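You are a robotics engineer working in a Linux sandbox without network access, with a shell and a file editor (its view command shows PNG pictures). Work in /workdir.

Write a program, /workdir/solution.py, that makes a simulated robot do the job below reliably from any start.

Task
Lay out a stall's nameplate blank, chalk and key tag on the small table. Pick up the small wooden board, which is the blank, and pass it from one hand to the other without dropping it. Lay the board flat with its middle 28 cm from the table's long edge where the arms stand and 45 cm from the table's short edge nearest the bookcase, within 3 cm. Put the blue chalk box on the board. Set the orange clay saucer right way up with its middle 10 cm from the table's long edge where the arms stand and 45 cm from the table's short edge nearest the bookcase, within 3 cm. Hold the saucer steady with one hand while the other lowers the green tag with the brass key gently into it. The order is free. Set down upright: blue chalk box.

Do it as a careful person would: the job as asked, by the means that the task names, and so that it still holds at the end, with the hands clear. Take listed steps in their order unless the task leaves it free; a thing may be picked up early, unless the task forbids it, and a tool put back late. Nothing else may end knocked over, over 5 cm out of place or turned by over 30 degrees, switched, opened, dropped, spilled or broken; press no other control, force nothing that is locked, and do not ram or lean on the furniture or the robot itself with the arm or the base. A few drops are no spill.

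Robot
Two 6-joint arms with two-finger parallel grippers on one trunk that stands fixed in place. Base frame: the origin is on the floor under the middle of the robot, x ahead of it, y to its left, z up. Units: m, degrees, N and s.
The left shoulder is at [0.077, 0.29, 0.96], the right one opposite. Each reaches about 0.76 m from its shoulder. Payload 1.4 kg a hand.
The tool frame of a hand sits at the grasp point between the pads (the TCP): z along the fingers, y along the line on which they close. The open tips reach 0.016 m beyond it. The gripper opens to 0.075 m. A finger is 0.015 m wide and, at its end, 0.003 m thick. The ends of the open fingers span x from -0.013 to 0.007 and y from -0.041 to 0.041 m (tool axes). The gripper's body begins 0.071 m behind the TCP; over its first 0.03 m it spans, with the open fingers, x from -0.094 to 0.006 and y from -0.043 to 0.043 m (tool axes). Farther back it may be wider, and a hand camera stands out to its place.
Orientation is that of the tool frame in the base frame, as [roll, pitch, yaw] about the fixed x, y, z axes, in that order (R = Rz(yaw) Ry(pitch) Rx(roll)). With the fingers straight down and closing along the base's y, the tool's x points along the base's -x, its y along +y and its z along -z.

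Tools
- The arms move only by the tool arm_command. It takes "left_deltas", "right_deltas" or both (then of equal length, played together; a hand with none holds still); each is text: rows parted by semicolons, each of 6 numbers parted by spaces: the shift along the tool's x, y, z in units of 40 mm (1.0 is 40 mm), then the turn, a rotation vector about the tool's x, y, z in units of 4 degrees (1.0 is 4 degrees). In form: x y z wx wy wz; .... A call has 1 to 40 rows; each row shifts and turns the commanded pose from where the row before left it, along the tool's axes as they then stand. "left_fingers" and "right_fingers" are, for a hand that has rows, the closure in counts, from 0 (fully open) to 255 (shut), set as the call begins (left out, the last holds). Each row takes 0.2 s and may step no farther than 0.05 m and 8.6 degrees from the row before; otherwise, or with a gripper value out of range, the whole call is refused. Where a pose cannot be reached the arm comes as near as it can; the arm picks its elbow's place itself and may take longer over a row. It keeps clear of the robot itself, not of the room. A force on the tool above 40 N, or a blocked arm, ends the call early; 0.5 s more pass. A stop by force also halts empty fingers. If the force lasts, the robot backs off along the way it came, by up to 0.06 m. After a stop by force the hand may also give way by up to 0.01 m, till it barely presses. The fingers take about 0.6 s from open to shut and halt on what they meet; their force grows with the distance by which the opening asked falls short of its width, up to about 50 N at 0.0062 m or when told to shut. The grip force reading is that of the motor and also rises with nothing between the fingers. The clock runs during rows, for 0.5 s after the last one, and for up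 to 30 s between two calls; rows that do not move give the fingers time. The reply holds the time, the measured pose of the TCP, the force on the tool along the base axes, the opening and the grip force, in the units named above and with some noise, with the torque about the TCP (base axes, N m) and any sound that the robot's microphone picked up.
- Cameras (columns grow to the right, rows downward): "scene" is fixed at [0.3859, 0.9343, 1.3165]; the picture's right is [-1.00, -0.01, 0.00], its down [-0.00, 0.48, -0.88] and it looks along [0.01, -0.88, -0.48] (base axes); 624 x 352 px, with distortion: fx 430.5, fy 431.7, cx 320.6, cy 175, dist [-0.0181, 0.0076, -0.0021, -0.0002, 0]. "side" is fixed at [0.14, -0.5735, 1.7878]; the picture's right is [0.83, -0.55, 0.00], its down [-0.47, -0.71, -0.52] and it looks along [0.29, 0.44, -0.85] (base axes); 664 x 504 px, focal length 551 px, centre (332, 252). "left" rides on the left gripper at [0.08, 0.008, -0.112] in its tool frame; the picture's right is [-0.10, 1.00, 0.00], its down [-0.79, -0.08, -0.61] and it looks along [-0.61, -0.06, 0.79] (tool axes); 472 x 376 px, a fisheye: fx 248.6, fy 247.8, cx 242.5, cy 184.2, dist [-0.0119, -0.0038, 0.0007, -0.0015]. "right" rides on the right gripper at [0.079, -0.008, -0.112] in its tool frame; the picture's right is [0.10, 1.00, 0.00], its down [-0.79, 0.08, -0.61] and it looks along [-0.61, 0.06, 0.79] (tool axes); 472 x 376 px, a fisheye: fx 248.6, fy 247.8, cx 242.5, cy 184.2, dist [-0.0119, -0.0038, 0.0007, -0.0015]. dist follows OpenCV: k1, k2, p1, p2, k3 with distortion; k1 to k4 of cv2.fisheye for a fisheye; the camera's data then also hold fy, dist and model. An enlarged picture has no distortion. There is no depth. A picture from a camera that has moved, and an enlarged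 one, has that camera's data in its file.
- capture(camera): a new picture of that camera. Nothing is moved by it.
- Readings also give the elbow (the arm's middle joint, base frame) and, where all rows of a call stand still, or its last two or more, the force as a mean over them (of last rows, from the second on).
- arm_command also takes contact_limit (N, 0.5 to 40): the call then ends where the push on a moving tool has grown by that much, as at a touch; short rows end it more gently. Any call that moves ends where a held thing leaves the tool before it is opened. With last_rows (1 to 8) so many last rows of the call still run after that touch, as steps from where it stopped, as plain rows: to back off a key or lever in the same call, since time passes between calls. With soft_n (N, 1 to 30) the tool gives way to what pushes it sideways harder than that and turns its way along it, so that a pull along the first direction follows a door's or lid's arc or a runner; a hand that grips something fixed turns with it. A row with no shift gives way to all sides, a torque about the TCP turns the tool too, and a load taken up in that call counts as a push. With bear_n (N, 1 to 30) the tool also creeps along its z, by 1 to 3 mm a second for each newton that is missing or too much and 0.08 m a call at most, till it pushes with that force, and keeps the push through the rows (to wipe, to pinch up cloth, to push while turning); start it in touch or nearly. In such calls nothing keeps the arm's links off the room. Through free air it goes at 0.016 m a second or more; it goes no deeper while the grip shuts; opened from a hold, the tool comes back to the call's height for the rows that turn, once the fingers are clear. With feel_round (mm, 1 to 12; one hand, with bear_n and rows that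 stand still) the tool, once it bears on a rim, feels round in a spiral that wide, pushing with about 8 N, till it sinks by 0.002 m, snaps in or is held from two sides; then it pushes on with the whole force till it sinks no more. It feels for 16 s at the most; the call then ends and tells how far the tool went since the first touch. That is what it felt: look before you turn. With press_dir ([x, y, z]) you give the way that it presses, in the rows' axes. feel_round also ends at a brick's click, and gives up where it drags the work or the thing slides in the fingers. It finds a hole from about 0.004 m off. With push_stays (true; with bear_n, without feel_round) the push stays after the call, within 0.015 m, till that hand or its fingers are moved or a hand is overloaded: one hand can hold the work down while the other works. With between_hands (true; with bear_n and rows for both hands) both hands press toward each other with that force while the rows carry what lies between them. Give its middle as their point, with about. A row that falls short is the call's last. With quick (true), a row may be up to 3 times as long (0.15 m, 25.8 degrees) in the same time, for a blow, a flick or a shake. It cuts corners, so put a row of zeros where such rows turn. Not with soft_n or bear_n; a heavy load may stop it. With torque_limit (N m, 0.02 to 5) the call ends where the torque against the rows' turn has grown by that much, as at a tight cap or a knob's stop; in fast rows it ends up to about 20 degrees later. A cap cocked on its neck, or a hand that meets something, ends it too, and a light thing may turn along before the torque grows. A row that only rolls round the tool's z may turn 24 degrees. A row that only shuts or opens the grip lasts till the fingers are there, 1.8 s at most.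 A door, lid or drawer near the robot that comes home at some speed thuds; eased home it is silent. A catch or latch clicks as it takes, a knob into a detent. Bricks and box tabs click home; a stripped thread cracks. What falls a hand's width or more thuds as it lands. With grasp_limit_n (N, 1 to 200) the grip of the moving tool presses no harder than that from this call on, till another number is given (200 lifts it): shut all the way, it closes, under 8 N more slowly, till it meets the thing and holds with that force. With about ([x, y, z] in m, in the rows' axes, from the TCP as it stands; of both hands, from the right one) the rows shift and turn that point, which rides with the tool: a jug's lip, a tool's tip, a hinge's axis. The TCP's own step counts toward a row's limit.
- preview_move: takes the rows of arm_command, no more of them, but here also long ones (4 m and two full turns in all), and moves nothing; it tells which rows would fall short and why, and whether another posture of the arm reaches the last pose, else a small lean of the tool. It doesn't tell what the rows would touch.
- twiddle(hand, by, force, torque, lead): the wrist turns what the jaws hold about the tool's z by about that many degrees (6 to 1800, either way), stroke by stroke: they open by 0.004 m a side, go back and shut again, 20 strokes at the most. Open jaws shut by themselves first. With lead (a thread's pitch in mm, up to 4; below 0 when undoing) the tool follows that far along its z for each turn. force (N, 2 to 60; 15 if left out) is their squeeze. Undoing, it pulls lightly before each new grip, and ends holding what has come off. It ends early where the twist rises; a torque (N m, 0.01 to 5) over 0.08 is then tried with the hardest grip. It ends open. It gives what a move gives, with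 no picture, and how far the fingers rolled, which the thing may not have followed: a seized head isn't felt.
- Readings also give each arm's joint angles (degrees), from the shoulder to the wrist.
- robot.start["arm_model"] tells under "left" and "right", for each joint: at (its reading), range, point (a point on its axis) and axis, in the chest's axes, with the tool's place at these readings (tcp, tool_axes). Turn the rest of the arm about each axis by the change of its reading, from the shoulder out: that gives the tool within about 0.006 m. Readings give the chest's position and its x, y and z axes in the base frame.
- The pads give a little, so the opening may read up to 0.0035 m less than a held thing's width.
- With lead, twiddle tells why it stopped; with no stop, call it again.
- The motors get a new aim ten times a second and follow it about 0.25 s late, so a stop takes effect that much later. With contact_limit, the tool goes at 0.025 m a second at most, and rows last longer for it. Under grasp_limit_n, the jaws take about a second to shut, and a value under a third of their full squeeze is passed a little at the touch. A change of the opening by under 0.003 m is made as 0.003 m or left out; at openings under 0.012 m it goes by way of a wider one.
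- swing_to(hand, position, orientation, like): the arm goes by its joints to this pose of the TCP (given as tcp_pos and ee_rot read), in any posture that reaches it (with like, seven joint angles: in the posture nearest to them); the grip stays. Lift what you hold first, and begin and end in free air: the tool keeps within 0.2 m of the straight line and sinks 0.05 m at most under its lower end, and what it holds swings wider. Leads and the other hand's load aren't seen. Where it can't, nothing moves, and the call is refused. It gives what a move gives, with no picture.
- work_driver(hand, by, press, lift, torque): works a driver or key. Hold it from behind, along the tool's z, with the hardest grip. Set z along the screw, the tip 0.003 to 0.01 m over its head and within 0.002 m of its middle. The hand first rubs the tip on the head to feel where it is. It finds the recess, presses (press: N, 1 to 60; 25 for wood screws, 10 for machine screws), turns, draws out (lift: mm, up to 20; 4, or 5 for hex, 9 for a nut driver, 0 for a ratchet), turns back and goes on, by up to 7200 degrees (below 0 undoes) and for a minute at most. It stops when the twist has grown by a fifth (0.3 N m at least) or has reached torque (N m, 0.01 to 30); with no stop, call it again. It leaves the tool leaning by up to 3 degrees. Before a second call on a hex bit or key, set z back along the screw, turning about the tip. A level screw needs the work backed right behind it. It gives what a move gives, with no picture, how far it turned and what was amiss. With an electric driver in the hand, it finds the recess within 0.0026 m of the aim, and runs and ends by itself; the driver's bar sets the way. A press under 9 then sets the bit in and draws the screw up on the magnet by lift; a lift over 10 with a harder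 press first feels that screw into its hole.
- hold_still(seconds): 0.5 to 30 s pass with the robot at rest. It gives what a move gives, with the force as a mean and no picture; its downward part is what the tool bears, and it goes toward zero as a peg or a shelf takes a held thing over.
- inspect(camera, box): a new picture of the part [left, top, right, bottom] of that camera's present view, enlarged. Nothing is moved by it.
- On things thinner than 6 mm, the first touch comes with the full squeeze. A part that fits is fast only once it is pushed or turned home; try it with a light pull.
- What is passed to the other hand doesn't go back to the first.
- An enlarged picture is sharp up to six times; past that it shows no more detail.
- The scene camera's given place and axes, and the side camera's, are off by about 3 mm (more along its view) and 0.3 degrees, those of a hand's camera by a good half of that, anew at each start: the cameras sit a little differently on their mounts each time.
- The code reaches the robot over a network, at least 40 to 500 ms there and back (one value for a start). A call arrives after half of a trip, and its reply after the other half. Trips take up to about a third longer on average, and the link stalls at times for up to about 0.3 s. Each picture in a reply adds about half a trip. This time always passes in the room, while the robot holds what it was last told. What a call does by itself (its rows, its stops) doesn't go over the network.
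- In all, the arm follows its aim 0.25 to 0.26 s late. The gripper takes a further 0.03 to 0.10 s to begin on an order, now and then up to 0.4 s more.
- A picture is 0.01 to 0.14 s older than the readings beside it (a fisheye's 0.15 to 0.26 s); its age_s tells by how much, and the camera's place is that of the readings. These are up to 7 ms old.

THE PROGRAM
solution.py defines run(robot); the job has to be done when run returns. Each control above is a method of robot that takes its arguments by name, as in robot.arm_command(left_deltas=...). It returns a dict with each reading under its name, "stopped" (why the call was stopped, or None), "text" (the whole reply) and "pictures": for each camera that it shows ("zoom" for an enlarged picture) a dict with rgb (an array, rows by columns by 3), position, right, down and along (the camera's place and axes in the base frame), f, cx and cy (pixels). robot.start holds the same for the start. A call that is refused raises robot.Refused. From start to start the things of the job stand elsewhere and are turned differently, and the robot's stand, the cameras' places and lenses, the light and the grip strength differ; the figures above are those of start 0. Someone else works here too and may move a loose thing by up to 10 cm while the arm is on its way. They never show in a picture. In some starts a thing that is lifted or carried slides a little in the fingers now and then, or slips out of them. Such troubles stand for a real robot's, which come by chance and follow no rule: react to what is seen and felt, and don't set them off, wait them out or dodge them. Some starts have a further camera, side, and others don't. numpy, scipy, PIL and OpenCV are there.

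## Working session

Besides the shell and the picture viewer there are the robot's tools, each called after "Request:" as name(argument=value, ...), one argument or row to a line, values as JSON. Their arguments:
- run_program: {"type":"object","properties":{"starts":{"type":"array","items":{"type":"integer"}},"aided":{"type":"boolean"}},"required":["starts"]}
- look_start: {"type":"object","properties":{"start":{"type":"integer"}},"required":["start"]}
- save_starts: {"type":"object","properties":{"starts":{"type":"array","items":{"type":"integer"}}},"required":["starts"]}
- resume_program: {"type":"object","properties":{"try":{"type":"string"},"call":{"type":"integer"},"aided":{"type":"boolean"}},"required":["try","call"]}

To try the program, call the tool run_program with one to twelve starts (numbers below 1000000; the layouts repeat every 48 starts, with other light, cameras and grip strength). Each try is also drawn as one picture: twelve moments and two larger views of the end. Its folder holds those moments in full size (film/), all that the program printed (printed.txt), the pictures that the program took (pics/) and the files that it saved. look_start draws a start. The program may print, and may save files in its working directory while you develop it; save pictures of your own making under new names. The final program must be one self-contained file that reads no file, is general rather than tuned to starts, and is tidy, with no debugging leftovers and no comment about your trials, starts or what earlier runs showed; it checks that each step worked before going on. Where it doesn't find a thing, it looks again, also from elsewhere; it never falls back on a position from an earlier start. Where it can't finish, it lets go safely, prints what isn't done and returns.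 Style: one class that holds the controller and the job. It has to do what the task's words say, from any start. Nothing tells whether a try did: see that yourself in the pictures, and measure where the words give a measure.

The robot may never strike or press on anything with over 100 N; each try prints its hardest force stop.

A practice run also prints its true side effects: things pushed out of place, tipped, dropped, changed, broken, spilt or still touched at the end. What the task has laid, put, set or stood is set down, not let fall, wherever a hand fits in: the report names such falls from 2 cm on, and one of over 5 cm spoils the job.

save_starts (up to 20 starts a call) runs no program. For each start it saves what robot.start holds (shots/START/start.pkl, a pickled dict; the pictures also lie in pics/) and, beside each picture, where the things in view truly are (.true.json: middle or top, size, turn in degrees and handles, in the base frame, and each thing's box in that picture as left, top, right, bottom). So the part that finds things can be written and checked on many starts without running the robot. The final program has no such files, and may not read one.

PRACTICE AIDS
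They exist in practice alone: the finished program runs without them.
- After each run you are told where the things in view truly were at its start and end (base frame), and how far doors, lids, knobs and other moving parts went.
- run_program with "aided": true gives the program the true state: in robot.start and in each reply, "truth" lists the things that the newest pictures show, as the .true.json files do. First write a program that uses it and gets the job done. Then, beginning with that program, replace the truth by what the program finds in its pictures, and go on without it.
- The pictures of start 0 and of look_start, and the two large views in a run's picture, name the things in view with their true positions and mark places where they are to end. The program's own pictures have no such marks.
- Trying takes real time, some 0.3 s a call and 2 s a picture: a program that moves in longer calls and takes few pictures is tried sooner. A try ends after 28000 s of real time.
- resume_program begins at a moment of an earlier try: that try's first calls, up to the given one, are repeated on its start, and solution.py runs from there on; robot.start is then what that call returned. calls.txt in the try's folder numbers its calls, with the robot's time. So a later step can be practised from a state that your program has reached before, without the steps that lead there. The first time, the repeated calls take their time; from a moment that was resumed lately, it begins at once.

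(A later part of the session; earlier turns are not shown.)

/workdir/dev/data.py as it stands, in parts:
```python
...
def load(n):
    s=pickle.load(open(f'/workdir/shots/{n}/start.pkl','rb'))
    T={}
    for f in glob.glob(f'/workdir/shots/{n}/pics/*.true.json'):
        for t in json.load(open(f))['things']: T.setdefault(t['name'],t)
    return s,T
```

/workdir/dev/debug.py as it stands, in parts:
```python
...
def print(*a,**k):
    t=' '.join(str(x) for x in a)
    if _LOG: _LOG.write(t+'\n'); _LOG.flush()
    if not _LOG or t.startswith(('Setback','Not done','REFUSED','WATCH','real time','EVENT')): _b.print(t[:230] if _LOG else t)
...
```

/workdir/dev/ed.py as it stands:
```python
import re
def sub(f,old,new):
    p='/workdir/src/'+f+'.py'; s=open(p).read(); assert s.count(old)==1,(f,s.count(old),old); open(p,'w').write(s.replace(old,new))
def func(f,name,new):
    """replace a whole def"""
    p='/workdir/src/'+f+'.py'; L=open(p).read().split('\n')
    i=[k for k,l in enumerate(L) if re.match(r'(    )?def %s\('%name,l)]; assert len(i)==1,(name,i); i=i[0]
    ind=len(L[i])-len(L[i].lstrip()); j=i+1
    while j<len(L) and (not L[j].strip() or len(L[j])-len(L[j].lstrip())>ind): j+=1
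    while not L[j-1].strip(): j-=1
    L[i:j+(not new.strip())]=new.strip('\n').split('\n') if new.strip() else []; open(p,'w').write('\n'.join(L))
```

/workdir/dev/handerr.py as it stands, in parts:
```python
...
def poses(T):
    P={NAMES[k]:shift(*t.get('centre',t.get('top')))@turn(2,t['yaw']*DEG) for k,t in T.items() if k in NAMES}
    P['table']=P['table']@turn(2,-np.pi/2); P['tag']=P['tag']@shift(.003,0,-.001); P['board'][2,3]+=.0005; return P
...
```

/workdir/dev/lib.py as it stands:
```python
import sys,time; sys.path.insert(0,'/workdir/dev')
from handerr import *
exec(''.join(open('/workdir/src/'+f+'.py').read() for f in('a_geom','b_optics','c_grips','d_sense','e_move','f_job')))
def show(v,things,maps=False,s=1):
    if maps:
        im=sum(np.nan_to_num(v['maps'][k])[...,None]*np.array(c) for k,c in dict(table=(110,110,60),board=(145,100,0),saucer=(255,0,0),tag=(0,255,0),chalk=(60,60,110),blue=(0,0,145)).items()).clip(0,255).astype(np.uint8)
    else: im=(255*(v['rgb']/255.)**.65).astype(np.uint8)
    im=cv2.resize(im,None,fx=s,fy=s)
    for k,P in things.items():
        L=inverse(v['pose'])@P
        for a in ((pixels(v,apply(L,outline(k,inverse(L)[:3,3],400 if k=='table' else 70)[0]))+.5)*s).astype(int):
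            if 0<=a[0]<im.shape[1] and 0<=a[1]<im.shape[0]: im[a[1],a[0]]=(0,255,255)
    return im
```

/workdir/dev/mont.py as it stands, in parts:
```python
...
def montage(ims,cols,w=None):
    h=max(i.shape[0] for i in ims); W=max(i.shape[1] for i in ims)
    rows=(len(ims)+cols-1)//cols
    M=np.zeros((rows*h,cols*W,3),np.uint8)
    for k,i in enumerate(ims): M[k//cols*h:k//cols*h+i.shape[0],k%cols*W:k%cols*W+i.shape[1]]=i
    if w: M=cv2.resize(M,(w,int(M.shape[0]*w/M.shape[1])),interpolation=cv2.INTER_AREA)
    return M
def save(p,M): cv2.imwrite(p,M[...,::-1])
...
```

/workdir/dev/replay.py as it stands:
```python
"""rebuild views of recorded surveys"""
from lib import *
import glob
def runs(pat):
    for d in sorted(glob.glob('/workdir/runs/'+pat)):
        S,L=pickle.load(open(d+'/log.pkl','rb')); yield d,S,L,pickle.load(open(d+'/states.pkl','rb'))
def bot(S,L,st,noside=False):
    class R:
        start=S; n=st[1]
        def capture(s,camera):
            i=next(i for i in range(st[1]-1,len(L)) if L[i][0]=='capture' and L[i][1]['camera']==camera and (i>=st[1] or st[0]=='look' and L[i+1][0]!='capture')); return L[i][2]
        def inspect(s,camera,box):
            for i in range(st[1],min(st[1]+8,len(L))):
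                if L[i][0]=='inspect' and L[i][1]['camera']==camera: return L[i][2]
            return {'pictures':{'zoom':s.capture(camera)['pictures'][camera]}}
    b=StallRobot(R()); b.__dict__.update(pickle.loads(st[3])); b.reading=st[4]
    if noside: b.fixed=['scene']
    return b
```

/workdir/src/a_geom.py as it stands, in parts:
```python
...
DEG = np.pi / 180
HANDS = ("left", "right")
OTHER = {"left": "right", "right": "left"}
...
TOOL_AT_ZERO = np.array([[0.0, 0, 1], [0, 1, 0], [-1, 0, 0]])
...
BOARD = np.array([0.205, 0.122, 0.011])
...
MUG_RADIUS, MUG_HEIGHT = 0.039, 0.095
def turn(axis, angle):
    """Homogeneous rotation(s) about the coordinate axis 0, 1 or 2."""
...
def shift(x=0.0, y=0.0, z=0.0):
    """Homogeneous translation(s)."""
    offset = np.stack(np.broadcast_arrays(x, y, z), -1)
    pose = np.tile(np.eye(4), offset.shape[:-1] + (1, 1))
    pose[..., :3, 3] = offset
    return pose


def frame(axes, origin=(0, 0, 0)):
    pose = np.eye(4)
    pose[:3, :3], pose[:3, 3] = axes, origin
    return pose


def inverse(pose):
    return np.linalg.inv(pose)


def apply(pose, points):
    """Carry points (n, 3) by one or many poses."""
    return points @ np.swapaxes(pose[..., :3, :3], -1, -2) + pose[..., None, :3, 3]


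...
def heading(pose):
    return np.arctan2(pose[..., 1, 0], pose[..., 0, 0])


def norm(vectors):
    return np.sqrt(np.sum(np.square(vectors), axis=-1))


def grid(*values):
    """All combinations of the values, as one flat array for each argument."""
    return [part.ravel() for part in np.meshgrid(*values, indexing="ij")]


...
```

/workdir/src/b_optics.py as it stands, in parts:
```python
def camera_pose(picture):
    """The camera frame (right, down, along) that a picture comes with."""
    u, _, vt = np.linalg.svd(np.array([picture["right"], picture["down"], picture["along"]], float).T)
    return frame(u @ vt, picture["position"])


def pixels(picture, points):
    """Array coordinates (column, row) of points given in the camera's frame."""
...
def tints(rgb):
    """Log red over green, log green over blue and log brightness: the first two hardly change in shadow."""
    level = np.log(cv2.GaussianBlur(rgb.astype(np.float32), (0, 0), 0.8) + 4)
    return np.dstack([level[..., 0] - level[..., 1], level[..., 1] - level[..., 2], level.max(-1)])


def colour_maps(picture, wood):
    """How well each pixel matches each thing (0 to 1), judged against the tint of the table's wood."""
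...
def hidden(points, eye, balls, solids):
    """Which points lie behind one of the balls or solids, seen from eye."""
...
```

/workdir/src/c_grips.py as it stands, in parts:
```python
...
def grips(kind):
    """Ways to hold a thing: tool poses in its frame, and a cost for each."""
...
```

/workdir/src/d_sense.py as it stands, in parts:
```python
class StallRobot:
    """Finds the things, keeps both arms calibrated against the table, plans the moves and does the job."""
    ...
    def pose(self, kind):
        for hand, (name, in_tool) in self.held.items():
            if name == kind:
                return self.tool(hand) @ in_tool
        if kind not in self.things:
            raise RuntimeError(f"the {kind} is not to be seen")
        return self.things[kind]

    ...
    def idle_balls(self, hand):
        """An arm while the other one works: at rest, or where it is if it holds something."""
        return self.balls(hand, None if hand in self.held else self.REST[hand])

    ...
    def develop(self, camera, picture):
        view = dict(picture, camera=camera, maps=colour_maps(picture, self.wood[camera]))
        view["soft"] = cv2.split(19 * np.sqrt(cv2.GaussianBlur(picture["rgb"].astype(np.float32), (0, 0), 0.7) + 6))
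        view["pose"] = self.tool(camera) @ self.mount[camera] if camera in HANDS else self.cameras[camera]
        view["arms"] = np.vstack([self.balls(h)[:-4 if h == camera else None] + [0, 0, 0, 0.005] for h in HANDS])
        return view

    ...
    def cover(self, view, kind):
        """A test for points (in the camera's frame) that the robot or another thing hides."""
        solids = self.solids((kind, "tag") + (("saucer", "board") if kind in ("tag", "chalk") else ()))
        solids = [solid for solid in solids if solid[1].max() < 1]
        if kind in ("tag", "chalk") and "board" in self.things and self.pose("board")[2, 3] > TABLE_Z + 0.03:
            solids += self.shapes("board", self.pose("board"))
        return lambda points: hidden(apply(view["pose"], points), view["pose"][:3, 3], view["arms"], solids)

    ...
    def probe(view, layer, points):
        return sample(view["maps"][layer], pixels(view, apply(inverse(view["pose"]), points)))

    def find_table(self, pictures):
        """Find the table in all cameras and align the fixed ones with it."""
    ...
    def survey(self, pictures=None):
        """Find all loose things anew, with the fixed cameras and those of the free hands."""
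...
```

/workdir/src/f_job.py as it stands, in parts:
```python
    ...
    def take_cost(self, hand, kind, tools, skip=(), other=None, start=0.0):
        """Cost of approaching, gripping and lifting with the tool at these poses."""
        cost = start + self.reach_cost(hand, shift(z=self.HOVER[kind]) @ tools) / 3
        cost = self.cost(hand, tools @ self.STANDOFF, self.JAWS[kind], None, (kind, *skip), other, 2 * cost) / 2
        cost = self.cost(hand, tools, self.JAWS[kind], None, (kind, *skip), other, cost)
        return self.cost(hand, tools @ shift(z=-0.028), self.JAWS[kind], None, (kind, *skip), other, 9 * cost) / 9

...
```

```bash
cd /workdir/dev; export OMP_NUM_THREADS=1 OPENBLAS_NUM_THREADS=1; cat > t1.py <<'E'
from lib import *
StallRobot.close_ups=lambda s,p,r: [s.develop(c,s.robot.start['pictures'][c]) for c in s.fixed]
W,A=grips('board')
for n in eval(sys.argv[1]):
    S,T=load(n); P=poses(T); del S['pictures']['side']
    class R: start=S
    b=StallRobot(R); b.find_table(S['pictures']); V=b.survey(S['pictures']); w=((b.handle_ways-heading(b.things['table']))/15/DEG).round().astype(int)%24
    out=[]
    for hw in (b.handle_ways,heading(P['table'])+np.r_[17:20]*15*DEG,[]):
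        b.handle_ways=hw
        c=np.array([b.take_cost(h,'board',b.pose('board')@W,(),b.idle_balls(OTHER[h]),A) for h in HANDS]); out.append('%s %s'%(np.isfinite(c).sum(1),c.min(1)))
    print('%2d'%n,(P['board'][:2,3]*1000).round(),'%4d'%(heading(P['board'])/DEG%180),''.join('#' if i in w else '!' if i==18 else '.' for i in range(24)),*out,flush=True)
E
(python3 t1.py "range(0,48,2)" > /tmp/a.txt & python3 t1.py "range(1,48,2)" > /tmp/b.txt; wait); cat /tmp/a.txt /tmp/b.txt | sort -n
```

```text
 0 [ 462. -210.]    0 ##....################## [2 0] [1.7 inf] [5 0] [1.7 inf] [5 0] [1.7 inf]
 1 [ 586. -210.]    0 .....#####.....#######.. [18  0] [0.6 inf] [26  0] [0.6 inf] [26  2] [0.6 2.1]
 2 [ 574. -110.]    0 .....#####.....#######.. [10  2] [0.9 2.2] [14  2] [0.9 2.1] [14  5] [0.9 1.9]
 3 [ 509. -210.]    0 ....#####......########. [0 0] [inf inf] [8 0] [1.8 inf] [8 1] [1.8 2.7]
 4 [ 613. -210.]    0 ......#####......#!.###. [11  1] [0.7 2.2] [21  2] [0.4 2.2] [21  5] [0.4 2.1]
 5 [ 619. -160.]    0 ......#####.....#######. [15  3] [0.5 2.3] [24  3] [0.4 1. ] [24  5] [0.4 1. ]
 6 [ 491. -160.]    0 .....#####......#######. [1 0] [1.9 inf] [4 0] [1.7 inf] [4 1] [1.7 3.3]
 7 [ 592. -160.]    0 .....#####......######.. [14  1] [0.5 2.4] [21  1] [0.5 1.6] [21  3] [0.5 1.6]
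 8 [ 542. -110.]    0 ......####......######.. [2 0] [1.9 inf] [3 0] [1.8 inf] [3 2] [1.8 2. ]
 9 [629. 332.]   45 ##.....############..... [3 1] [2.1 2.4] [4 3] [0.8 1.1] [4 3] [0.8 1.1]
10 [ 617. -210.]    0 .....#####....#########. [17  1] [0.4 2.6] [24  2] [0.4 1.9] [24  5] [0.4 1.9]
11 [ 573. -210.]    0 .....####.......######.. [12  0] [0.7 inf] [19  0] [0.7 inf] [19  2] [0.7 2.3]
12 [ 608. -160.]    0 ......####......#######. [14  3] [0.4 1.8] [21  3] [0.4 1.1] [21  5] [0.4 1.1]
13 [ 455. -160.]    0 #....#####.....######### [1 0] [1.9 inf] [2 0] [1.7 inf] [2 0] [1.7 inf]
14 [ 610. -110.]    0 ....#####......#######.. [12  4] [0.4 1.1] [18  5] [0.4 1.1] [18  8] [0.4 1.1]
15 [627. 330.]   45 ....#####......#######.. [ 2 10] [1.4 1.5] [ 4 10] [0.9 1.3] [ 4 10] [0.9 1.3]
16 [ 624. -160.]    0 ......#####....######### [15  3] [0.6 2.4] [23  4] [0.4 1.2] [23  7] [0.4 1.2]
17 [ 598. -110.]    0 .....#######...#######.. [11  2] [1.8 2.9] [21  3] [0.7 1.6] [21  6] [0.7 1.6]
18 [ 602. -160.]    0 ....#####....########### [11  1] [0.9 2.3] [21  2] [0.7 2.3] [21  4] [0.7 1.9]
19 [ 530. -110.]    0 ....###################. [0 0] [inf inf] [3 0] [1.8 inf] [3 2] [1.8 2.2]
20 [ 552. -210.]    0 ......#####......######. [5 0] [1.7 inf] [14  0] [1.2 inf] [14  2] [1.2 2.3]
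21 [ 641. -160.]    0 ......#####....######### [15  3] [1.1 2.1] [25  3] [0.8 0.8] [25  6] [0.8 0.8]
22 [ 413. -160.]    0 .....#####.###.#######.. [2 0] [1.9 inf] [3 0] [1.7 inf] [3 0] [1.7 inf]
23 [ 592. -210.]    0 .....####.......######.. [19  1] [0.5 3.2] [26  1] [0.5 2.9] [26  3] [0.5 2.2]
24 [ 587. -110.]    0 ....######.....########. [10  2] [1.5 2.1] [14  2] [1.  2.1] [14  5] [1.  1.9]
25 [ 604. -210.]    0 .....#####......######.. [19  1] [0.4 2.9] [26  3] [0.4 2.4] [26  5] [0.4 2.3]
26 [ 391. -110.]    0 .....#####......####.... [2 0] [2.6 inf] [2 0] [2.4 inf] [2 0] [2.4 inf]
27 [ 540. -160.]    0 ....######.....########. [0 0] [inf inf] [6 0] [1.8 inf] [6 1] [1.8 2. ]
28 [ 621. -210.]    0 .....#####.....########. [14  2] [0.4 2.8] [21  4] [0.4 2. ] [21  7] [0.4 2. ]
29 [ 615. -210.]    0 ....#####......######### [18  1] [0.5 3.4] [25  3] [0.5 2.1] [25  6] [0.5 2. ]
30 [ 622. -160.]    0 ....#####....##########. [15  2] [1.6 1. ] [24  3] [1.3 1. ] [24  6] [1.3 1. ]
31 [ 574. -210.]    0 ....#####......######... [14  0] [0.7 inf] [22  0] [0.7 inf] [22  2] [0.7 2.3]
32 [ 593. -160.]    0 .....#####.....########. [15  1] [0.6 2. ] [23  1] [0.6 1.5] [23  3] [0.6 1.5]
33 [ 631. -160.]    0 ....#####......#######.. [16  3] [0.4 0.9] [23  3] [0.4 0.9] [23  6] [0.4 0.9]
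34 [ 602. -110.]    0 .....#####.......######. [10  4] [0.8 2.2] [14  4] [0.8 2.1] [14  7] [0.8 1.9]
35 [ 588. -160.]    0 ....######....########## [12  1] [0.7 2.6] [20  1] [0.7 1.9] [20  3] [0.7 1.9]
36 [ 500. -116.]    0 .....#####.......######. [1 0] [1.9 inf] [3 0] [1.8 inf] [3 1] [1.8 3.1]
37 [ 480. -210.]    0 ......####.......######. [3 0] [1.8 inf] [4 0] [1.8 inf] [4 1] [1.8 3.4]
38 [ 478. -160.]    0 ......####.......######. [3 0] [1.7 inf] [4 0] [1.7 inf] [4 0] [1.7 inf]
39 [ 653. -160.]    0 ....#####......#######.. [20  4] [0.4 0.8] [26  5] [0.4 0.8] [26  7] [0.4 0.8]
40 [ 620. -210.]    0 ....#####......########. [17  1] [0.4 3.5] [23  2] [0.4 2. ] [23  5] [0.4 2. ]
41 [ 693. -160.]    0 .......###......######.. [15 13] [0.4 1.1] [19 15] [0.4 0.6] [19 17] [0.4 0.6]
42 [ 597. -160.]    0 ......#####.......###### [14  2] [0.7 2.8] [22  1] [0.6 1.8] [22  3] [0.6 1.8]
43 [ 391. -160.]    0 ....##################.. [0 0] [inf inf] [3 0] [1.7 inf] [3 0] [1.7 inf]
44 [ 600. -160.]    0 .....######....########. [14  1] [0.9 3. ] [21  1] [0.9 1.7] [21  3] [0.9 1.7]
45 [ 562. -160.]    0 ....#####.....#########. [1 1] [2.8 2.5] [7 1] [1.9 2.5] [7 3] [1.9 1.9]
46 [ 516. -110.]    0 ....#####.....########.. [0 0] [inf inf] [3 0] [1.8 inf] [3 2] [1.8 2.5]
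47 [ 569. -110.]    0 ..#######.....#########. [2 2] [2.2 1.7] [7 2] [1.8 1.7] [7 4] [1.8 1.7]
```

```bash
cd /workdir/dev; export OMP_NUM_THREADS=1 OPENBLAS_NUM_THREADS=1; cat > t1.py <<'E'
from lib import *
spots = [(0, s) for s in (-.05,-0.04, 0, 0.04,.05)] + [(1, s) for s in (-.092,-0.08,-.06, -0.04,-.02, 0,.02, 0.04,.06, 0.08,.092)]
spot, end, skew, roll = grid(range(len(spots)), [0, np.pi], np.arange(-60, 61, 7.5) * DEG, [-1, 1])
edge, along = np.array(spots)[spot].T; half = BOARD[edge.astype(int)] / 2
W = (turn(2, end + edge * np.pi / 2) @ shift(0.013 - half, along) @ turn(2, skew) @ frame(TOOL_AT_ZERO) @ turn(2, roll * np.pi / 2))
mid=inverse(W)[:,:3,3]
for n in eval(sys.argv[1]):
    S,T=load(n); P=poses(T)
    class R: start=S
    b=StallRobot(R); P['mug']=shift(z=-.053)@P['board']; b.things=P; C=[]
    for hw in (np.arange(24)*15*DEG,[]):
        b.handle_ways=hw
        C.append(np.array([b.take_cost(h,'board',b.pose('board')@W,(),b.idle_balls(OTHER[h]),np.where(abs(mid[:,0])<.075,0,np.inf)) for h in HANDS]))
    print(n,(P['board'][:2,3]*1000).round())
    for h,i in zip(*np.nonzero(np.isfinite(C[1]))):
        G=P['board']@W[i]
        if np.isfinite(C[0][h,i]) or len(sys.argv)>2: print('   ',HANDS[h][0],((G-P['board'])[:2,3]*1000).round(),'dir %.0f'%(np.arctan2(G[1,2],G[0,2])/DEG),'roll',roll[i],'mid',(mid[i,::2]*1000).round(),'%.1f %.1f'%(C[0][h,i],C[1][h,i]))
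E
python3 t1.py "[3,19,27,43,46,26,13,36]" | head -120
```

```text
3 [ 509. -210.]
19 [ 530. -110.]
27 [ 540. -160.]
    l [-90. -40.] dir -23 roll -1 mid [-71.  67.] 2.8 1.3
43 [ 391. -160.]
    l [80. 48.] dir -105 roll -1 mid [65. 67.] 2.6 1.2
    l [80. 48.] dir -98 roll -1 mid [73. 58.] 1.5 0.1
46 [ 516. -110.]
26 [ 391. -110.]
    l [80. 48.] dir -98 roll -1 mid [73. 58.] 1.9 0.5
13 [ 455. -160.]
36 [ 500. -116.]
```

```bash
cd /workdir/dev; export OMP_NUM_THREADS=1 OPENBLAS_NUM_THREADS=1; python3 t1.py "[3,46]" v | awk '{printf "%s |", $0} END {print ""}' | sed 's/  */ /g'; cat > t2.py <<'E'
from lib import *
StallRobot.close_ups=lambda s,p,r: [s.develop(c,s.robot.start['pictures'][c]) for c in s.fixed]
ims=[]
for n in (3,19,27,43):
    S,T=load(n); P=poses(T)
    for c in ('scene','side','left','right'):
        p=S['pictures'][c]; a=pixels(p,apply(inverse(camera_pose(p)),(shift(z=-.05)@P['board'])[None,:3,3]))[0]; r=int(.13*p['f']/norm(P['board'][:3,3]-p['position']))
        im=cv2.getRectSubPix(p['rgb'],(2*r,2*r),tuple(a.astype(float))); ims.append(cv2.resize((255*(im/255.)**.55).astype(np.uint8),(300,300),interpolation=cv2.INTER_CUBIC))
save('m.png',montage(ims,4,1200))
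E
python3 t2.py
```

```text
3 [ 509. -210.] | l [-80. 48.] dir -82 roll -1 mid [-73. 58.] inf 0.2 | l [-80. 48.] dir -75 roll -1 mid [-65. 67.] inf 0.6 | l [-60. 48.] dir -112 roll -1 mid [-74. 21.] inf 3.9 | l [-60. 48.] dir -112 roll 1 mid [74. 21.] inf 1.1 | l [-60. 48.] dir -105 roll -1 mid [-70. 31.] inf 0.8 | l [-60. 48.] dir -105 roll 1 mid [70. 31.] inf 0.1 | l [-60. 48.] dir -98 roll -1 mid [-66. 40.] inf 0.5 | l [-60. 48.] dir -98 roll 1 mid [66. 40.] inf 0.4 | l [-60. 48.] dir -90 roll -1 mid [-60. 48.] inf 0.4 | l [-60. 48.] dir -90 roll 1 mid [60. 48.] inf 0.9 | l [-60. 48.] dir -82 roll -1 mid [-53. 55.] inf 0.4 | l [-60. 48.] dir -75 roll -1 mid [-46. 62.] inf 0.6 | l [-60. 48.] dir -68 roll -1 mid [-37. 67.] inf 1.0 | l [-40. 48.] dir -112 roll 1 mid [55. 29.] inf 2.1 | l [-40. 48.] dir -105 roll 1 mid [51. 36.] inf 1.0 | l [-40. 48.] dir -98 roll 1 mid [46. 42.] inf 1.1 | l [-40. 48.] dir -90 roll 1 mid [40. 48.] inf 1.4 | l [-40. 48.] dir -82 roll 1 mid [33. 53.] inf 2.0 | l [-40. 48.] dir -68 roll -1 mid [-19. 60.] inf 1.8 | l [-40. 48.] dir -60 roll -1 mid [-11. 62.] inf 2.0 | l [-40. 48.] dir -37 roll 1 mid [-14. 61.] inf 2.7 | l [20. 48.] dir -37 roll -1 mid [50. 13.] inf 1.9 | l [20. 48.] dir -30 roll -1 mid [52. 7.] inf 1.9 | l [40. 48.] dir -82 roll -1 mid [46. 42.] inf 1.9 | l [40. 48.] dir -75 roll -1 mid [51. 36.] inf 0.9 | l [40. 48.] dir -68 roll -1 mid [55. 29.] inf 0.8 | l [40. 48.] dir -60 roll -1 mid [59. 22.] inf 0.7 | l [40. 48.] dir -52 roll -1 mid [61. 14.] inf 0.6 | l [40. 48.] dir -45 roll -1 mid [62. 6.] inf 0.7 | l [40. 48.] dir -37 roll -1 mid [62. -3.] inf 0.8 | l [40. 48.] dir -30 roll -1 mid [ 62. -11.] inf 0.9 | l [60. 48.] dir -105 roll 1 mid [-46. 62.] inf 1.4 | l [60. 48.] dir -98 roll 1 mid [-53. 55.] inf 0.4 | l [60. 48.]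 dir -90 roll 1 mid [-60. 48.] inf 0.4 | l [60. 48.] dir -82 roll 1 mid [-66. 40.] inf 0.5 | l [60. 48.] dir -75 roll -1 mid [70. 31.] inf 0.5 | l [60. 48.] dir -75 roll 1 mid [-70. 31.] inf 0.6 | l [60. 48.] dir -68 roll -1 mid [74. 21.] inf 0.0 | l [60. 48.] dir -68 roll 1 mid [-74. 21.] inf 1.0 | l [60. 48.] dir -37 roll -1 mid [ 75. -18.] inf 0.1 | l [60. 48.] dir -30 roll -1 mid [ 72. -28.] inf 0.3 | l [80. 48.] dir -98 roll 1 mid [-73. 58.] inf 0.5 | r [ 40. -48.] dir 52 roll 1 mid [61. 14.] inf 1.7 | r [ 40. -48.] dir 60 roll 1 mid [59. 22.] inf 1.5 | r [20. 48.] dir -37 roll -1 mid [50. 13.] inf 2.2 | r [20. 48.] dir -30 roll -1 mid [52. 7.] inf 2.9 | r [40. 48.] dir -37 roll -1 mid [62. -3.] inf 1.0 | r [40. 48.] dir -30 roll -1 mid [ 62. -11.] inf 1.4 | r [60. 48.] dir -37 roll -1 mid [ 75. -18.] inf 0.3 | r [60. 48.] dir -30 roll -1 mid [ 72. -28.] inf 0.5 |46 [ 516. -110.] | l [-80. 48.] dir -82 roll -1 mid [-73. 58.] inf 1.8 | l [-60. 48.] dir -98 roll -1 mid [-66. 40.] inf 0.9 | l [-60. 48.] dir -90 roll -1 mid [-60. 48.] inf 0.4 | l [-60. 48.] dir -82 roll -1 mid [-53. 55.] inf 0.9 | l [-40. 48.] dir -98 roll 1 mid [46. 42.] inf 2.1 | l [40. 48.] dir -90 roll -1 mid [40. 48.] inf 1.2 | l [40. 48.] dir -82 roll -1 mid [46. 42.] inf 1.0 | l [40. 48.] dir -75 roll -1 mid [51. 36.] inf 0.9 | l [40. 48.] dir -68 roll -1 mid [55. 29.] inf 0.8 | l [40. 48.] dir -60 roll -1 mid [59. 22.] inf 0.9 | l [40. 48.] dir -52 roll -1 mid [61. 14.] inf 1.1 | l [60. 48.] dir -98 roll 1 mid [-53. 55.] inf 1.2 | l [60. 48.] dir -90 roll 1 mid [-60. 48.] inf 0.4 | l [60. 48.] dir -82 roll -1 mid [66. 40.] inf 0.1 | l [60. 48.] dir -82 roll 1 mid [-66. 40.] inf 0.5 | l [60. 48.] dir -75 roll -1 mid [70. 31.] inf 0.0 | l [60. 48.] dir -75 roll 1 mid [-70. 31.] inf 0.9 | l [60. 48.]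 dir -68 roll -1 mid [74. 21.] inf 0.0 | l [60. 48.] dir -68 roll 1 mid [-74. 21.] inf 1.5 | l [60. 48.] dir -37 roll -1 mid [ 75. -18.] inf 0.8 | l [80. 48.] dir -98 roll 1 mid [-73. 58.] inf 1.0 | r [ 60. -48.] dir 68 roll 1 mid [74. 21.] inf 0.2 | r [ 60. -48.] dir 75 roll -1 mid [-70. 31.] inf 2.1 | r [ 60. -48.] dir 75 roll 1 mid [70. 31.] inf 1.4 | r [ 40. -48.] dir 60 roll 1 mid [59. 22.] inf 1.4 | r [ 40. -48.] dir 68 roll 1 mid [55. 29.] inf 1.0 | r [ 40. -48.] dir 75 roll 1 mid [51. 36.] inf 2.2 | r [20. 48.] dir -30 roll -1 mid [52. 7.] inf 2.4 | r [40. 48.] dir -30 roll -1 mid [ 62. -11.] inf 1.1 | r [60. 48.] dir -30 roll -1 mid [ 72. -28.] inf 0.5 |
```

View /workdir/dev/m.png

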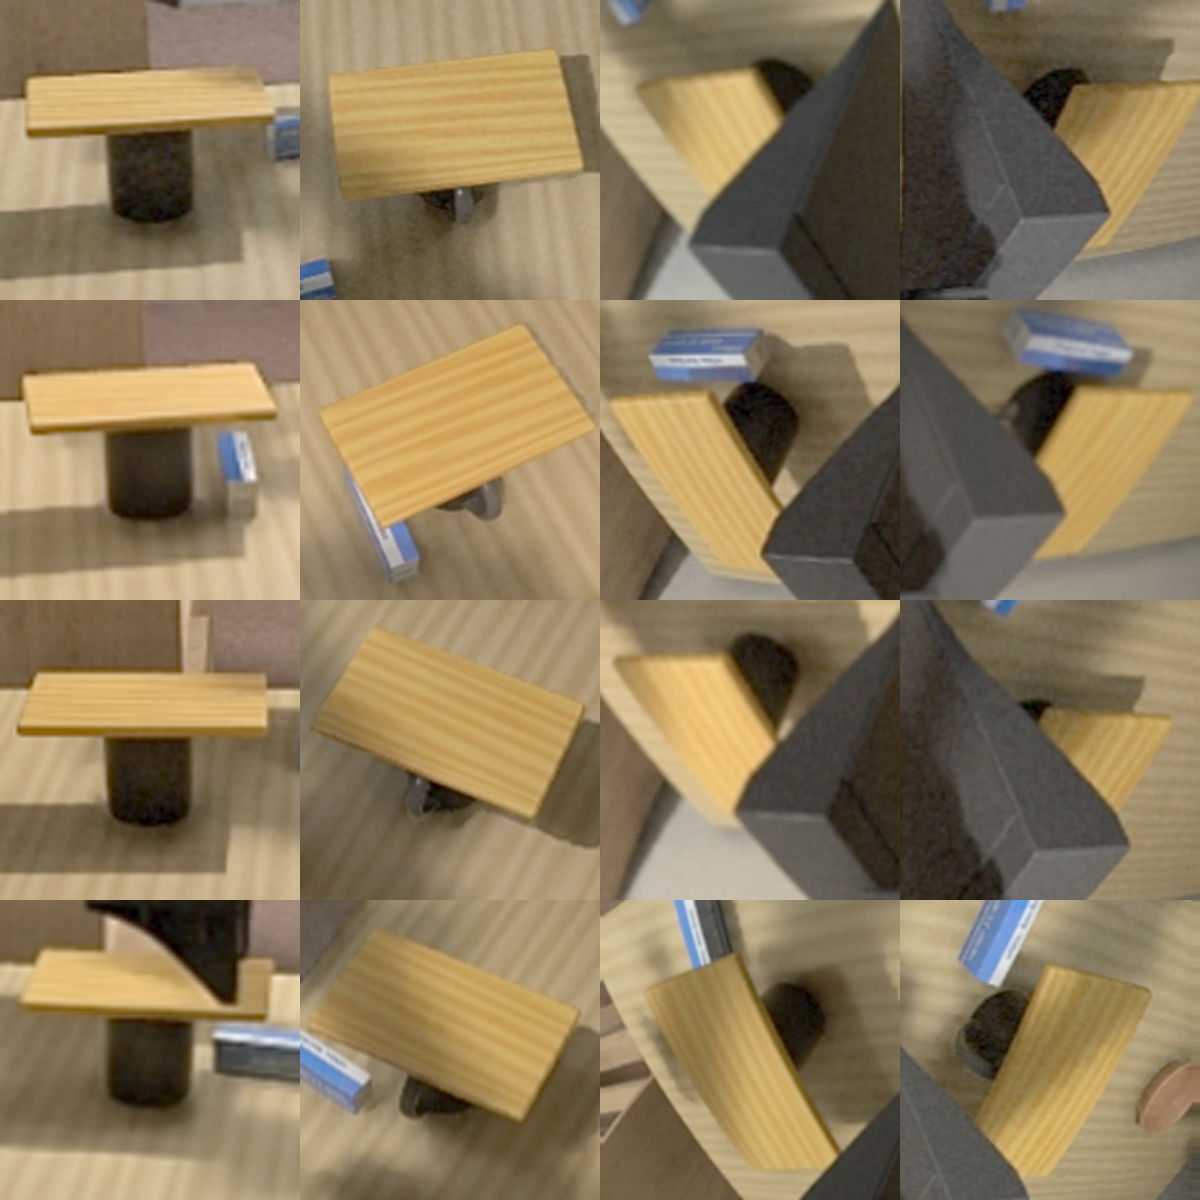

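```bash
cd /workdir/dev; export OMP_NUM_THREADS=1 OPENBLAS_NUM_THREADS=1; ls ../runs/*/states.pkl | wc -l; cat > hcollect.py <<'E'
"""store first at-rest survey views for handle tests"""
from replay import *
out=[]
for d,S,L,ST in runs(sys.argv[1]):
    sv=[x for x in ST if x[0]=='survey']
    for st in sv[1:2]+sv[3:4]:
        b=bot(S,L,st); V=b.survey(); out.append((d.split('start')[1],st is sv[1],{k:v for k,v in b.__dict__.items() if k not in('robot','latest')},[{k:x for k,x in v.items() if k not in('soft','maps')} for v in V]))
pickle.dump(out,open(sys.argv[2],'wb'))
E
(python3 hcollect.py '012*' /tmp/h1.pkl & python3 hcollect.py '011*' /tmp/h2.pkl; wait); ls -d ../runs/*/states.pkl | cut -d/ -f3 | tr '\n' ' '
```

```text
36
010_start1 010_start12 010_start16 010_start17 010_start18 010_start19 010_start20 010_start21 010_start22 010_start23 010_start43 010_start8 011_start22 011_start24 011_start25 011_start26 011_start28 011_start29 011_start30 011_start31 011_start32 011_start33 011_start34 011_start43 012_start484 012_start515 012_start516 012_start517 012_start518 012_start519 012_start520 012_start521 012_start522 012_start523 012_start524 012_start525 
```

```bash
cd /workdir/dev; export OMP_NUM_THREADS=1 OPENBLAS_NUM_THREADS=1; python3 hcollect.py '010*' /tmp/h3.pkl; cat > hd2.py <<'E'
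from lib import *
def ev(self,view):
    ways, arc = np.arange(24) * 15 * DEG+heading(self.things['table']), np.linspace(-0.9, 0.9, 7)
    bow = np.c_[0.04 + 0.031 * np.cos(arc), 0 * arc, 0.028 * np.sin(arc)]
    points = apply(shift(*self.things["mug"][:3, 3]) @ turn(2, ways), bow).reshape(-1, 3)
    span = view["f"] / norm(self.things["mug"][:3, 3] - view["pose"][:3, 3])
    light = tints(view["rgb"])[..., 2] - self.wood[view["camera"]][2]
    thin = ndimage.black_tophat(light, int(0.018 * span) + 3)
    view["maps"]["dark"] = ndimage.maximum_filter(1.0 * ((thin > 0.2) | (light < -1)), int(0.012 * span) + 2)
    clear = ~self.cover(view, "mug")(apply(inverse(view["pose"]), points))
    clear&=~hidden(points,view['pose'][:3,3],np.zeros((0,4)),[(self.things['mug'],np.array([MUG_RADIUS-.004,MUG_HEIGHT/2]))])
    clear&=np.isfinite(self.probe(view,'dark',points))
    free = clear & (self.probe(view, "dark", points) < 0.5) & (self.probe(view, "table", points) > 0.3)
    return clear.reshape(24,-1).mean(1),free.reshape(24,-1).mean(1)
D=sum([pickle.load(open('/tmp/h%d.pkl'%i,'rb')) for i in (1,2,3)],[]); ims=[]
for n,first,st,V in D:
    if not first: continue
    b=object.__new__(StallRobot); b.__dict__.update(st)
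    for v in V:
        v['maps']=colour_maps(v,b.wood[v['camera']])
        if v['camera'] in HANDS:
            p=v; a=pixels(p,apply(inverse(v['pose']),b.things['mug'][None,:3,3]))[0]; r=int(.11*p['f']/norm(b.things['mug'][:3,3]-v['pose'][:3,3]))
            im=cv2.getRectSubPix(p['rgb'],(2*r,2*r),tuple(a.astype(float))); ims.append(cv2.resize((255*(im/255.)**.55).astype(np.uint8),(200,200),interpolation=cv2.INTER_CUBIC))
save('m.png',montage(ims[:48],8,1500))
E
python3 hd2.py
```

```text
(no output)
```

View /workdir/dev/m.png

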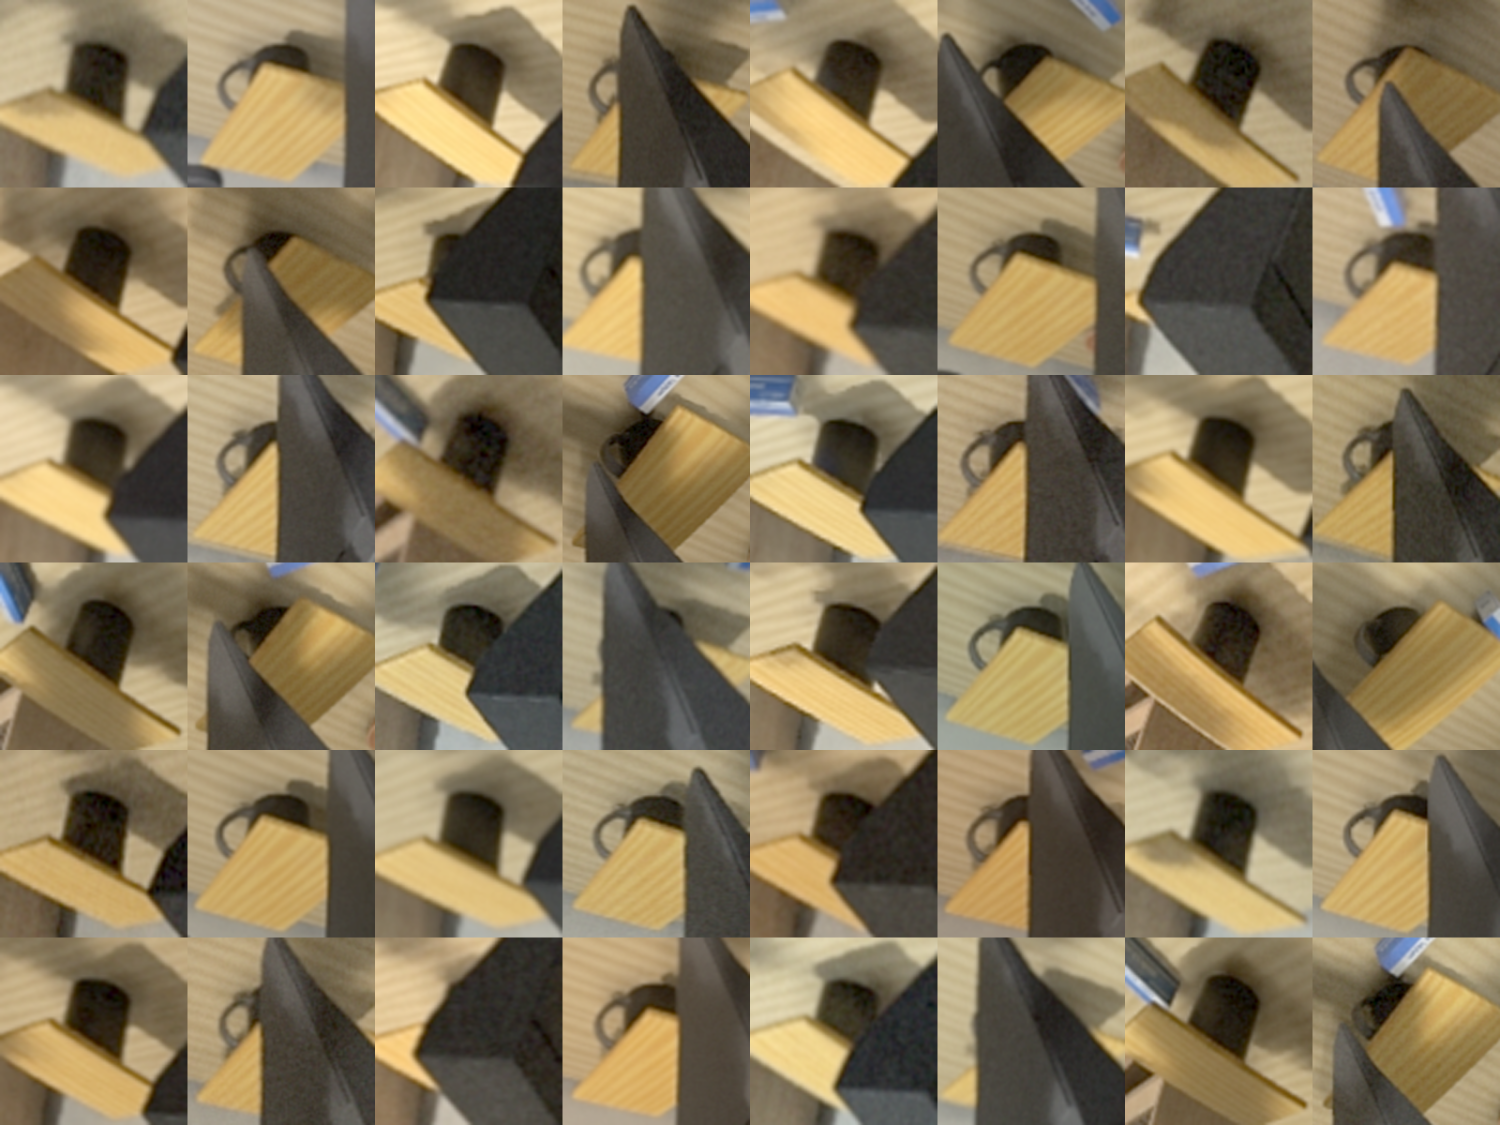

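```bash
cd /workdir/dev; export OMP_NUM_THREADS=1 OPENBLAS_NUM_THREADS=1; python3 - <<'E'
from ed import *
func('d_sense','find_handle','''
    def find_handle(self, views):
        """The ways in which the mug's handle may point: those where the pictures show least bare table or bare wall."""
        ways, arc = heading(self.things["table"]) + np.arange(24) * 15 * DEG, np.linspace(-0.9, 0.9, 7)
        bow = np.c_[0.04 + 0.031 * np.cos(arc), 0 * arc, 0.028 * np.sin(arc)]
        body = self.things["mug"], np.array([MUG_RADIUS, MUG_HEIGHT / 2])
        points = apply(shift(*body[0][:3, 3]) @ turn(2, ways), bow).reshape(-1, 3)
        bare = []
        for view in views:
            span = view["f"] / norm(body[0][:3, 3] - view["pose"][:3, 3])
            light = tints(view["rgb"])[..., 2] - self.wood[view["camera"]][2]
            wide, near = int(0.018 * span) + 3, int(0.012 * span) + 2
            dark = (ndimage.black_tophat(light, wide) > 0.2) | (light < -1)
            streak = ndimage.white_tophat(ndimage.gaussian_filter(light, 0.002 * span), wide) > 0.2
            view["maps"].update(dark=ndimage.maximum_filter(1.0 * dark, near),
                                streak=ndimage.maximum_filter(1.0 * streak, near))
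            clear = ~self.cover(view, "mug")(apply(inverse(view["pose"]), points))
            clear &= ~hidden(points, view["pose"][:3, 3], np.zeros((0, 4)), [body])
            table = (self.probe(view, "dark", points) < 0.5) & (self.probe(view, "table", points) > 0.3)
            wall = (self.probe(view, "streak", points) < 0.5) & (self.probe(view, "mug", points) > 0.9)
            bare.append((clear * (table + 0.7 * wall)).reshape(len(ways), -1).mean(1))
        bare = np.max(bare, 0)
        self.bare=bare
        return ways[bare <= max(0.5, bare.min())]
''')
E
cat > hd2.py <<'E'
from lib import *
def row(b,V):
    b.find_handle(V); return ''.join(('[%s]' if i==18 else '%s')%('.' if x>.75 else int(x*10)) for i,x in enumerate(b.bare))
if sys.argv[1]=='runs':
  D=sum([pickle.load(open('/tmp/h%d.pkl'%i,'rb')) for i in (1,2,3)],[]); ims=[]
  for n,first,st,V in D:
    b=object.__new__(StallRobot); b.__dict__.update(st)
    for v in V: v['maps']=colour_maps(v,b.wood[v['camera']])
    print('\n%4s'%n if first else ' |',row(b,V),row(b,[v for v in V if v['camera']!='side']),end='')
else:
  StallRobot.close_ups=lambda s,p,r: [s.develop(c,s.robot.start['pictures'][c]) for c in s.fixed]
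  for n in range(0,60,2):
    S,T=load(n); P=poses(T); del S['pictures']['side']
    class R: start=S
    b=StallRobot(R); b.find_table(S['pictures']); V=b.survey(S['pictures']); print('%4d'%n,row(b,V),end='\n' if n%6==4 else '')
E
(python3 hd2.py runs > /tmp/a.txt & python3 hd2.py st > /tmp/b.txt; wait); cat /tmp/a.txt; echo; cat /tmp/b.txt
```

```text
 484 ......56577..75440[0]00107 ......56577..75440[0]00107 | ......7777.......7[0]001.. ......7777.......7[0]0002.
 515 7.....777777777.20[0]63005 7.....777777775410[0]00005 | ......67777......5[0]6300. ......67777......5[0]0000.
 516 .....7777.....7770[0]00007 .....76777....7770[0]00007 | .....77667.......1[0]00... .....576677......1[0]0044.
 517 .....7777....757..[0]00257 .....7777....75410[0]00257 | .....7777.........[0]007.. .....7777........1[0]007..
 518 7....76777...77500[0]02157 7....73777...77500[0]02157 | .....77777.......2[0]0.... .....77777.......2[0]000..
 519 ....477775....7532[0]00... ....477775....7520[0]0047. | ....277727......77[1]004.. ....277727......72[1]004..
 520 77...77777.7775540[0]00105 77...07277.7775540[0]00105 | ......777........5[0]00... ......7777.......5[0]00127
 521 .....7777742237500[0]005.. ...757771511137500[0]005.. | .....777777......0[0]007.. ....3777074257.700[0]007..
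 522 ...773177....75475[0]10257 ...773177....75410[0]00257 | .......77........5[0]127.. .......77........5[0]007..
 523 ....55527321000275[3]20047 ....55527321000275[3]00047 | ....7777......47.2[2]177.. ....7777......47.0[2]077..
 524 ......32776..77.71[0]12045 ......32776..75551[0]00005 | .......77765.....5[2]13007 .......77764.....5[2]02007
 525 ......77777....764[0]00105 ......77777....752[0]00005 | ...167777.........[.]..... 512167777........4[0]00002
  22 ....777776..775571[0]00057 ....777776..775571[0]00057 | ....777776.......0[1]075.. ....777776.......0[1]075..
  24 7...173537..7755.5[0]00045 7...173537..775400[0]00045 | ....277..........5[0]004.. ....277..........5[0]004..
  25 7...775777...75510[0]00057 7...775777...75510[0]00057 | ....7.777........5[0]00... ....7.7777.......5[0]000..
  26 ....777577....7..5[2]3775. ....777577....7733[2]0775. | ....7677.........7[4]17... ....7677.........3[1]07...
  28 7.....7775..775456[1]04225 7.....7775..775421[0]00125 | ......77.7.......4[0]0257. ......7775.......4[0]0017.
  29 7..5..577...775412[0]00575 7..5..577...775411[0]00245 | ......777........5[0]10... ......777........5[0]00...
  30 ....577717..775456[0]02457 ....577717..775411[0]00457 | ....37777........5[0]00... ....37777........5[0]00...
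  31 ......777....75575[5]00557 ......777....75411[0]00557 | ...767775........7[0]00... ...767775........7[0]00...
  32 7.....7777..775455[0]00425 7.....7777..775410[0]00025 | ......77.........5[0]05... ......77..7......5[0]0004.
  33 ....577737...75300[0]00257 ....177717...75300[0]00257 | ....7777.........7[0]017.. ....27770........7[0]007..
  34 .....277777....752[0]25507 .....277777....752[0]00007 | .....5777........4[0]7.... .....57777.......4[0]0000.
  43 ....57777210002173[2]55157 ....57777210000173[0]00057 | ...7.777.......771[2]277.. ...75777......2770[2]077..
   1 ......7777...75511[0]00057 ......7777...75511[0]00057 | ......77.........5[0]04... ......7777.......5[0]000..
  12 7....777577.775540[0]00005 7....475577.775540[0]00005 | .....77777.......5[0]007.. 7....573777......5[0]00007
  16 027.5777277.775420[0]00000 027.5200077.775420[0]00000 | .....7747........5[0]02... 7....7147.77.....5[0]00001
  17 7...777775.7575553[0]00457 7...777775.7575510[0]00057 | ....7.77.........5[0]02... ....7.77.........5[0]000..
  18 5..551365...775475[0]00244 5..551365...775410[0]00244 | ...755577........5[0]01... ...755577........5[0]00...
  19 ....77775520014530[0]4.557 ....77775520014500[0]00457 | ...767575.422457.5[0]07... ...7675727122457.5[0]00...
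  20 ......67771...7775[0]0000. ......67771...7752[0]0000. | ......3777.......7[2]1357. ......37770......4[0]0014.
  21 7....73100017775.4[0]00204 7....7310001777521[0]00104 | .....5077........2[0]005.5 .....5077770.....2[0]00115
  22 ....777776..775571[0]00057 ....777776..775571[0]00057 | ...421000000000000[0]005.. ..5420000000000000[0]00045
  23 ......5777....7511[0]0007. ......5777....7511[0]0007. | ......677........5[0]02... ......6777.......5[0]000..
  43 ...757777220002172[2]55157 ...757777220000172[2]00057 | ...7.777.........1[1]2.7.. ...75777......2..0[1]0.7..
   8 ......7774....7500[1]3457. ......7774....7500[0]0007. | ......7777.......5[1]5.... ......7777.......5[0]000..
   0 147..7577751001200[0]00110   2 7...773357...75400[0]00055   4 7.....37671...7754[5]52007
   6 7....77777..775530[0]00047   8 ......7777....7700[0]0007.  10 7....077737.754200[0]00025
  12 7....575065.775540[0]00007  14 ....277765...77400[0]00277  16 7.....27772.755420[0]00004
  18 5..557071..7542000[0]00124  20 ......57775...7752[0]0000.  22 7...577776.4245575[2]00057
  24 7...372765..755100[0]00045  26 ....577673...77533[2]05777  28 7...737772..775410[0]00025
  30 7..777770.77542000[0]00445  32 7....17771..575200[0]00015  34 .....277777....752[0]00007
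  36 .....47777....7750[0]0000.  38 7....757777..77551[0]00017  40 7...177717..755400[0]00245
  42 .....775772....774[0]00000  44 7....377774.775420[0]00005  46 7...176777...74520[0]00255
  48 7....777777.754600[0]00025  50 .....077757...7540[0]0005.  52 7...477774...75410[0]00145
  54 ...471577....75250[0]01557  56 247...777....77200[0]00520  58 .....477777..75540[0]00007
```

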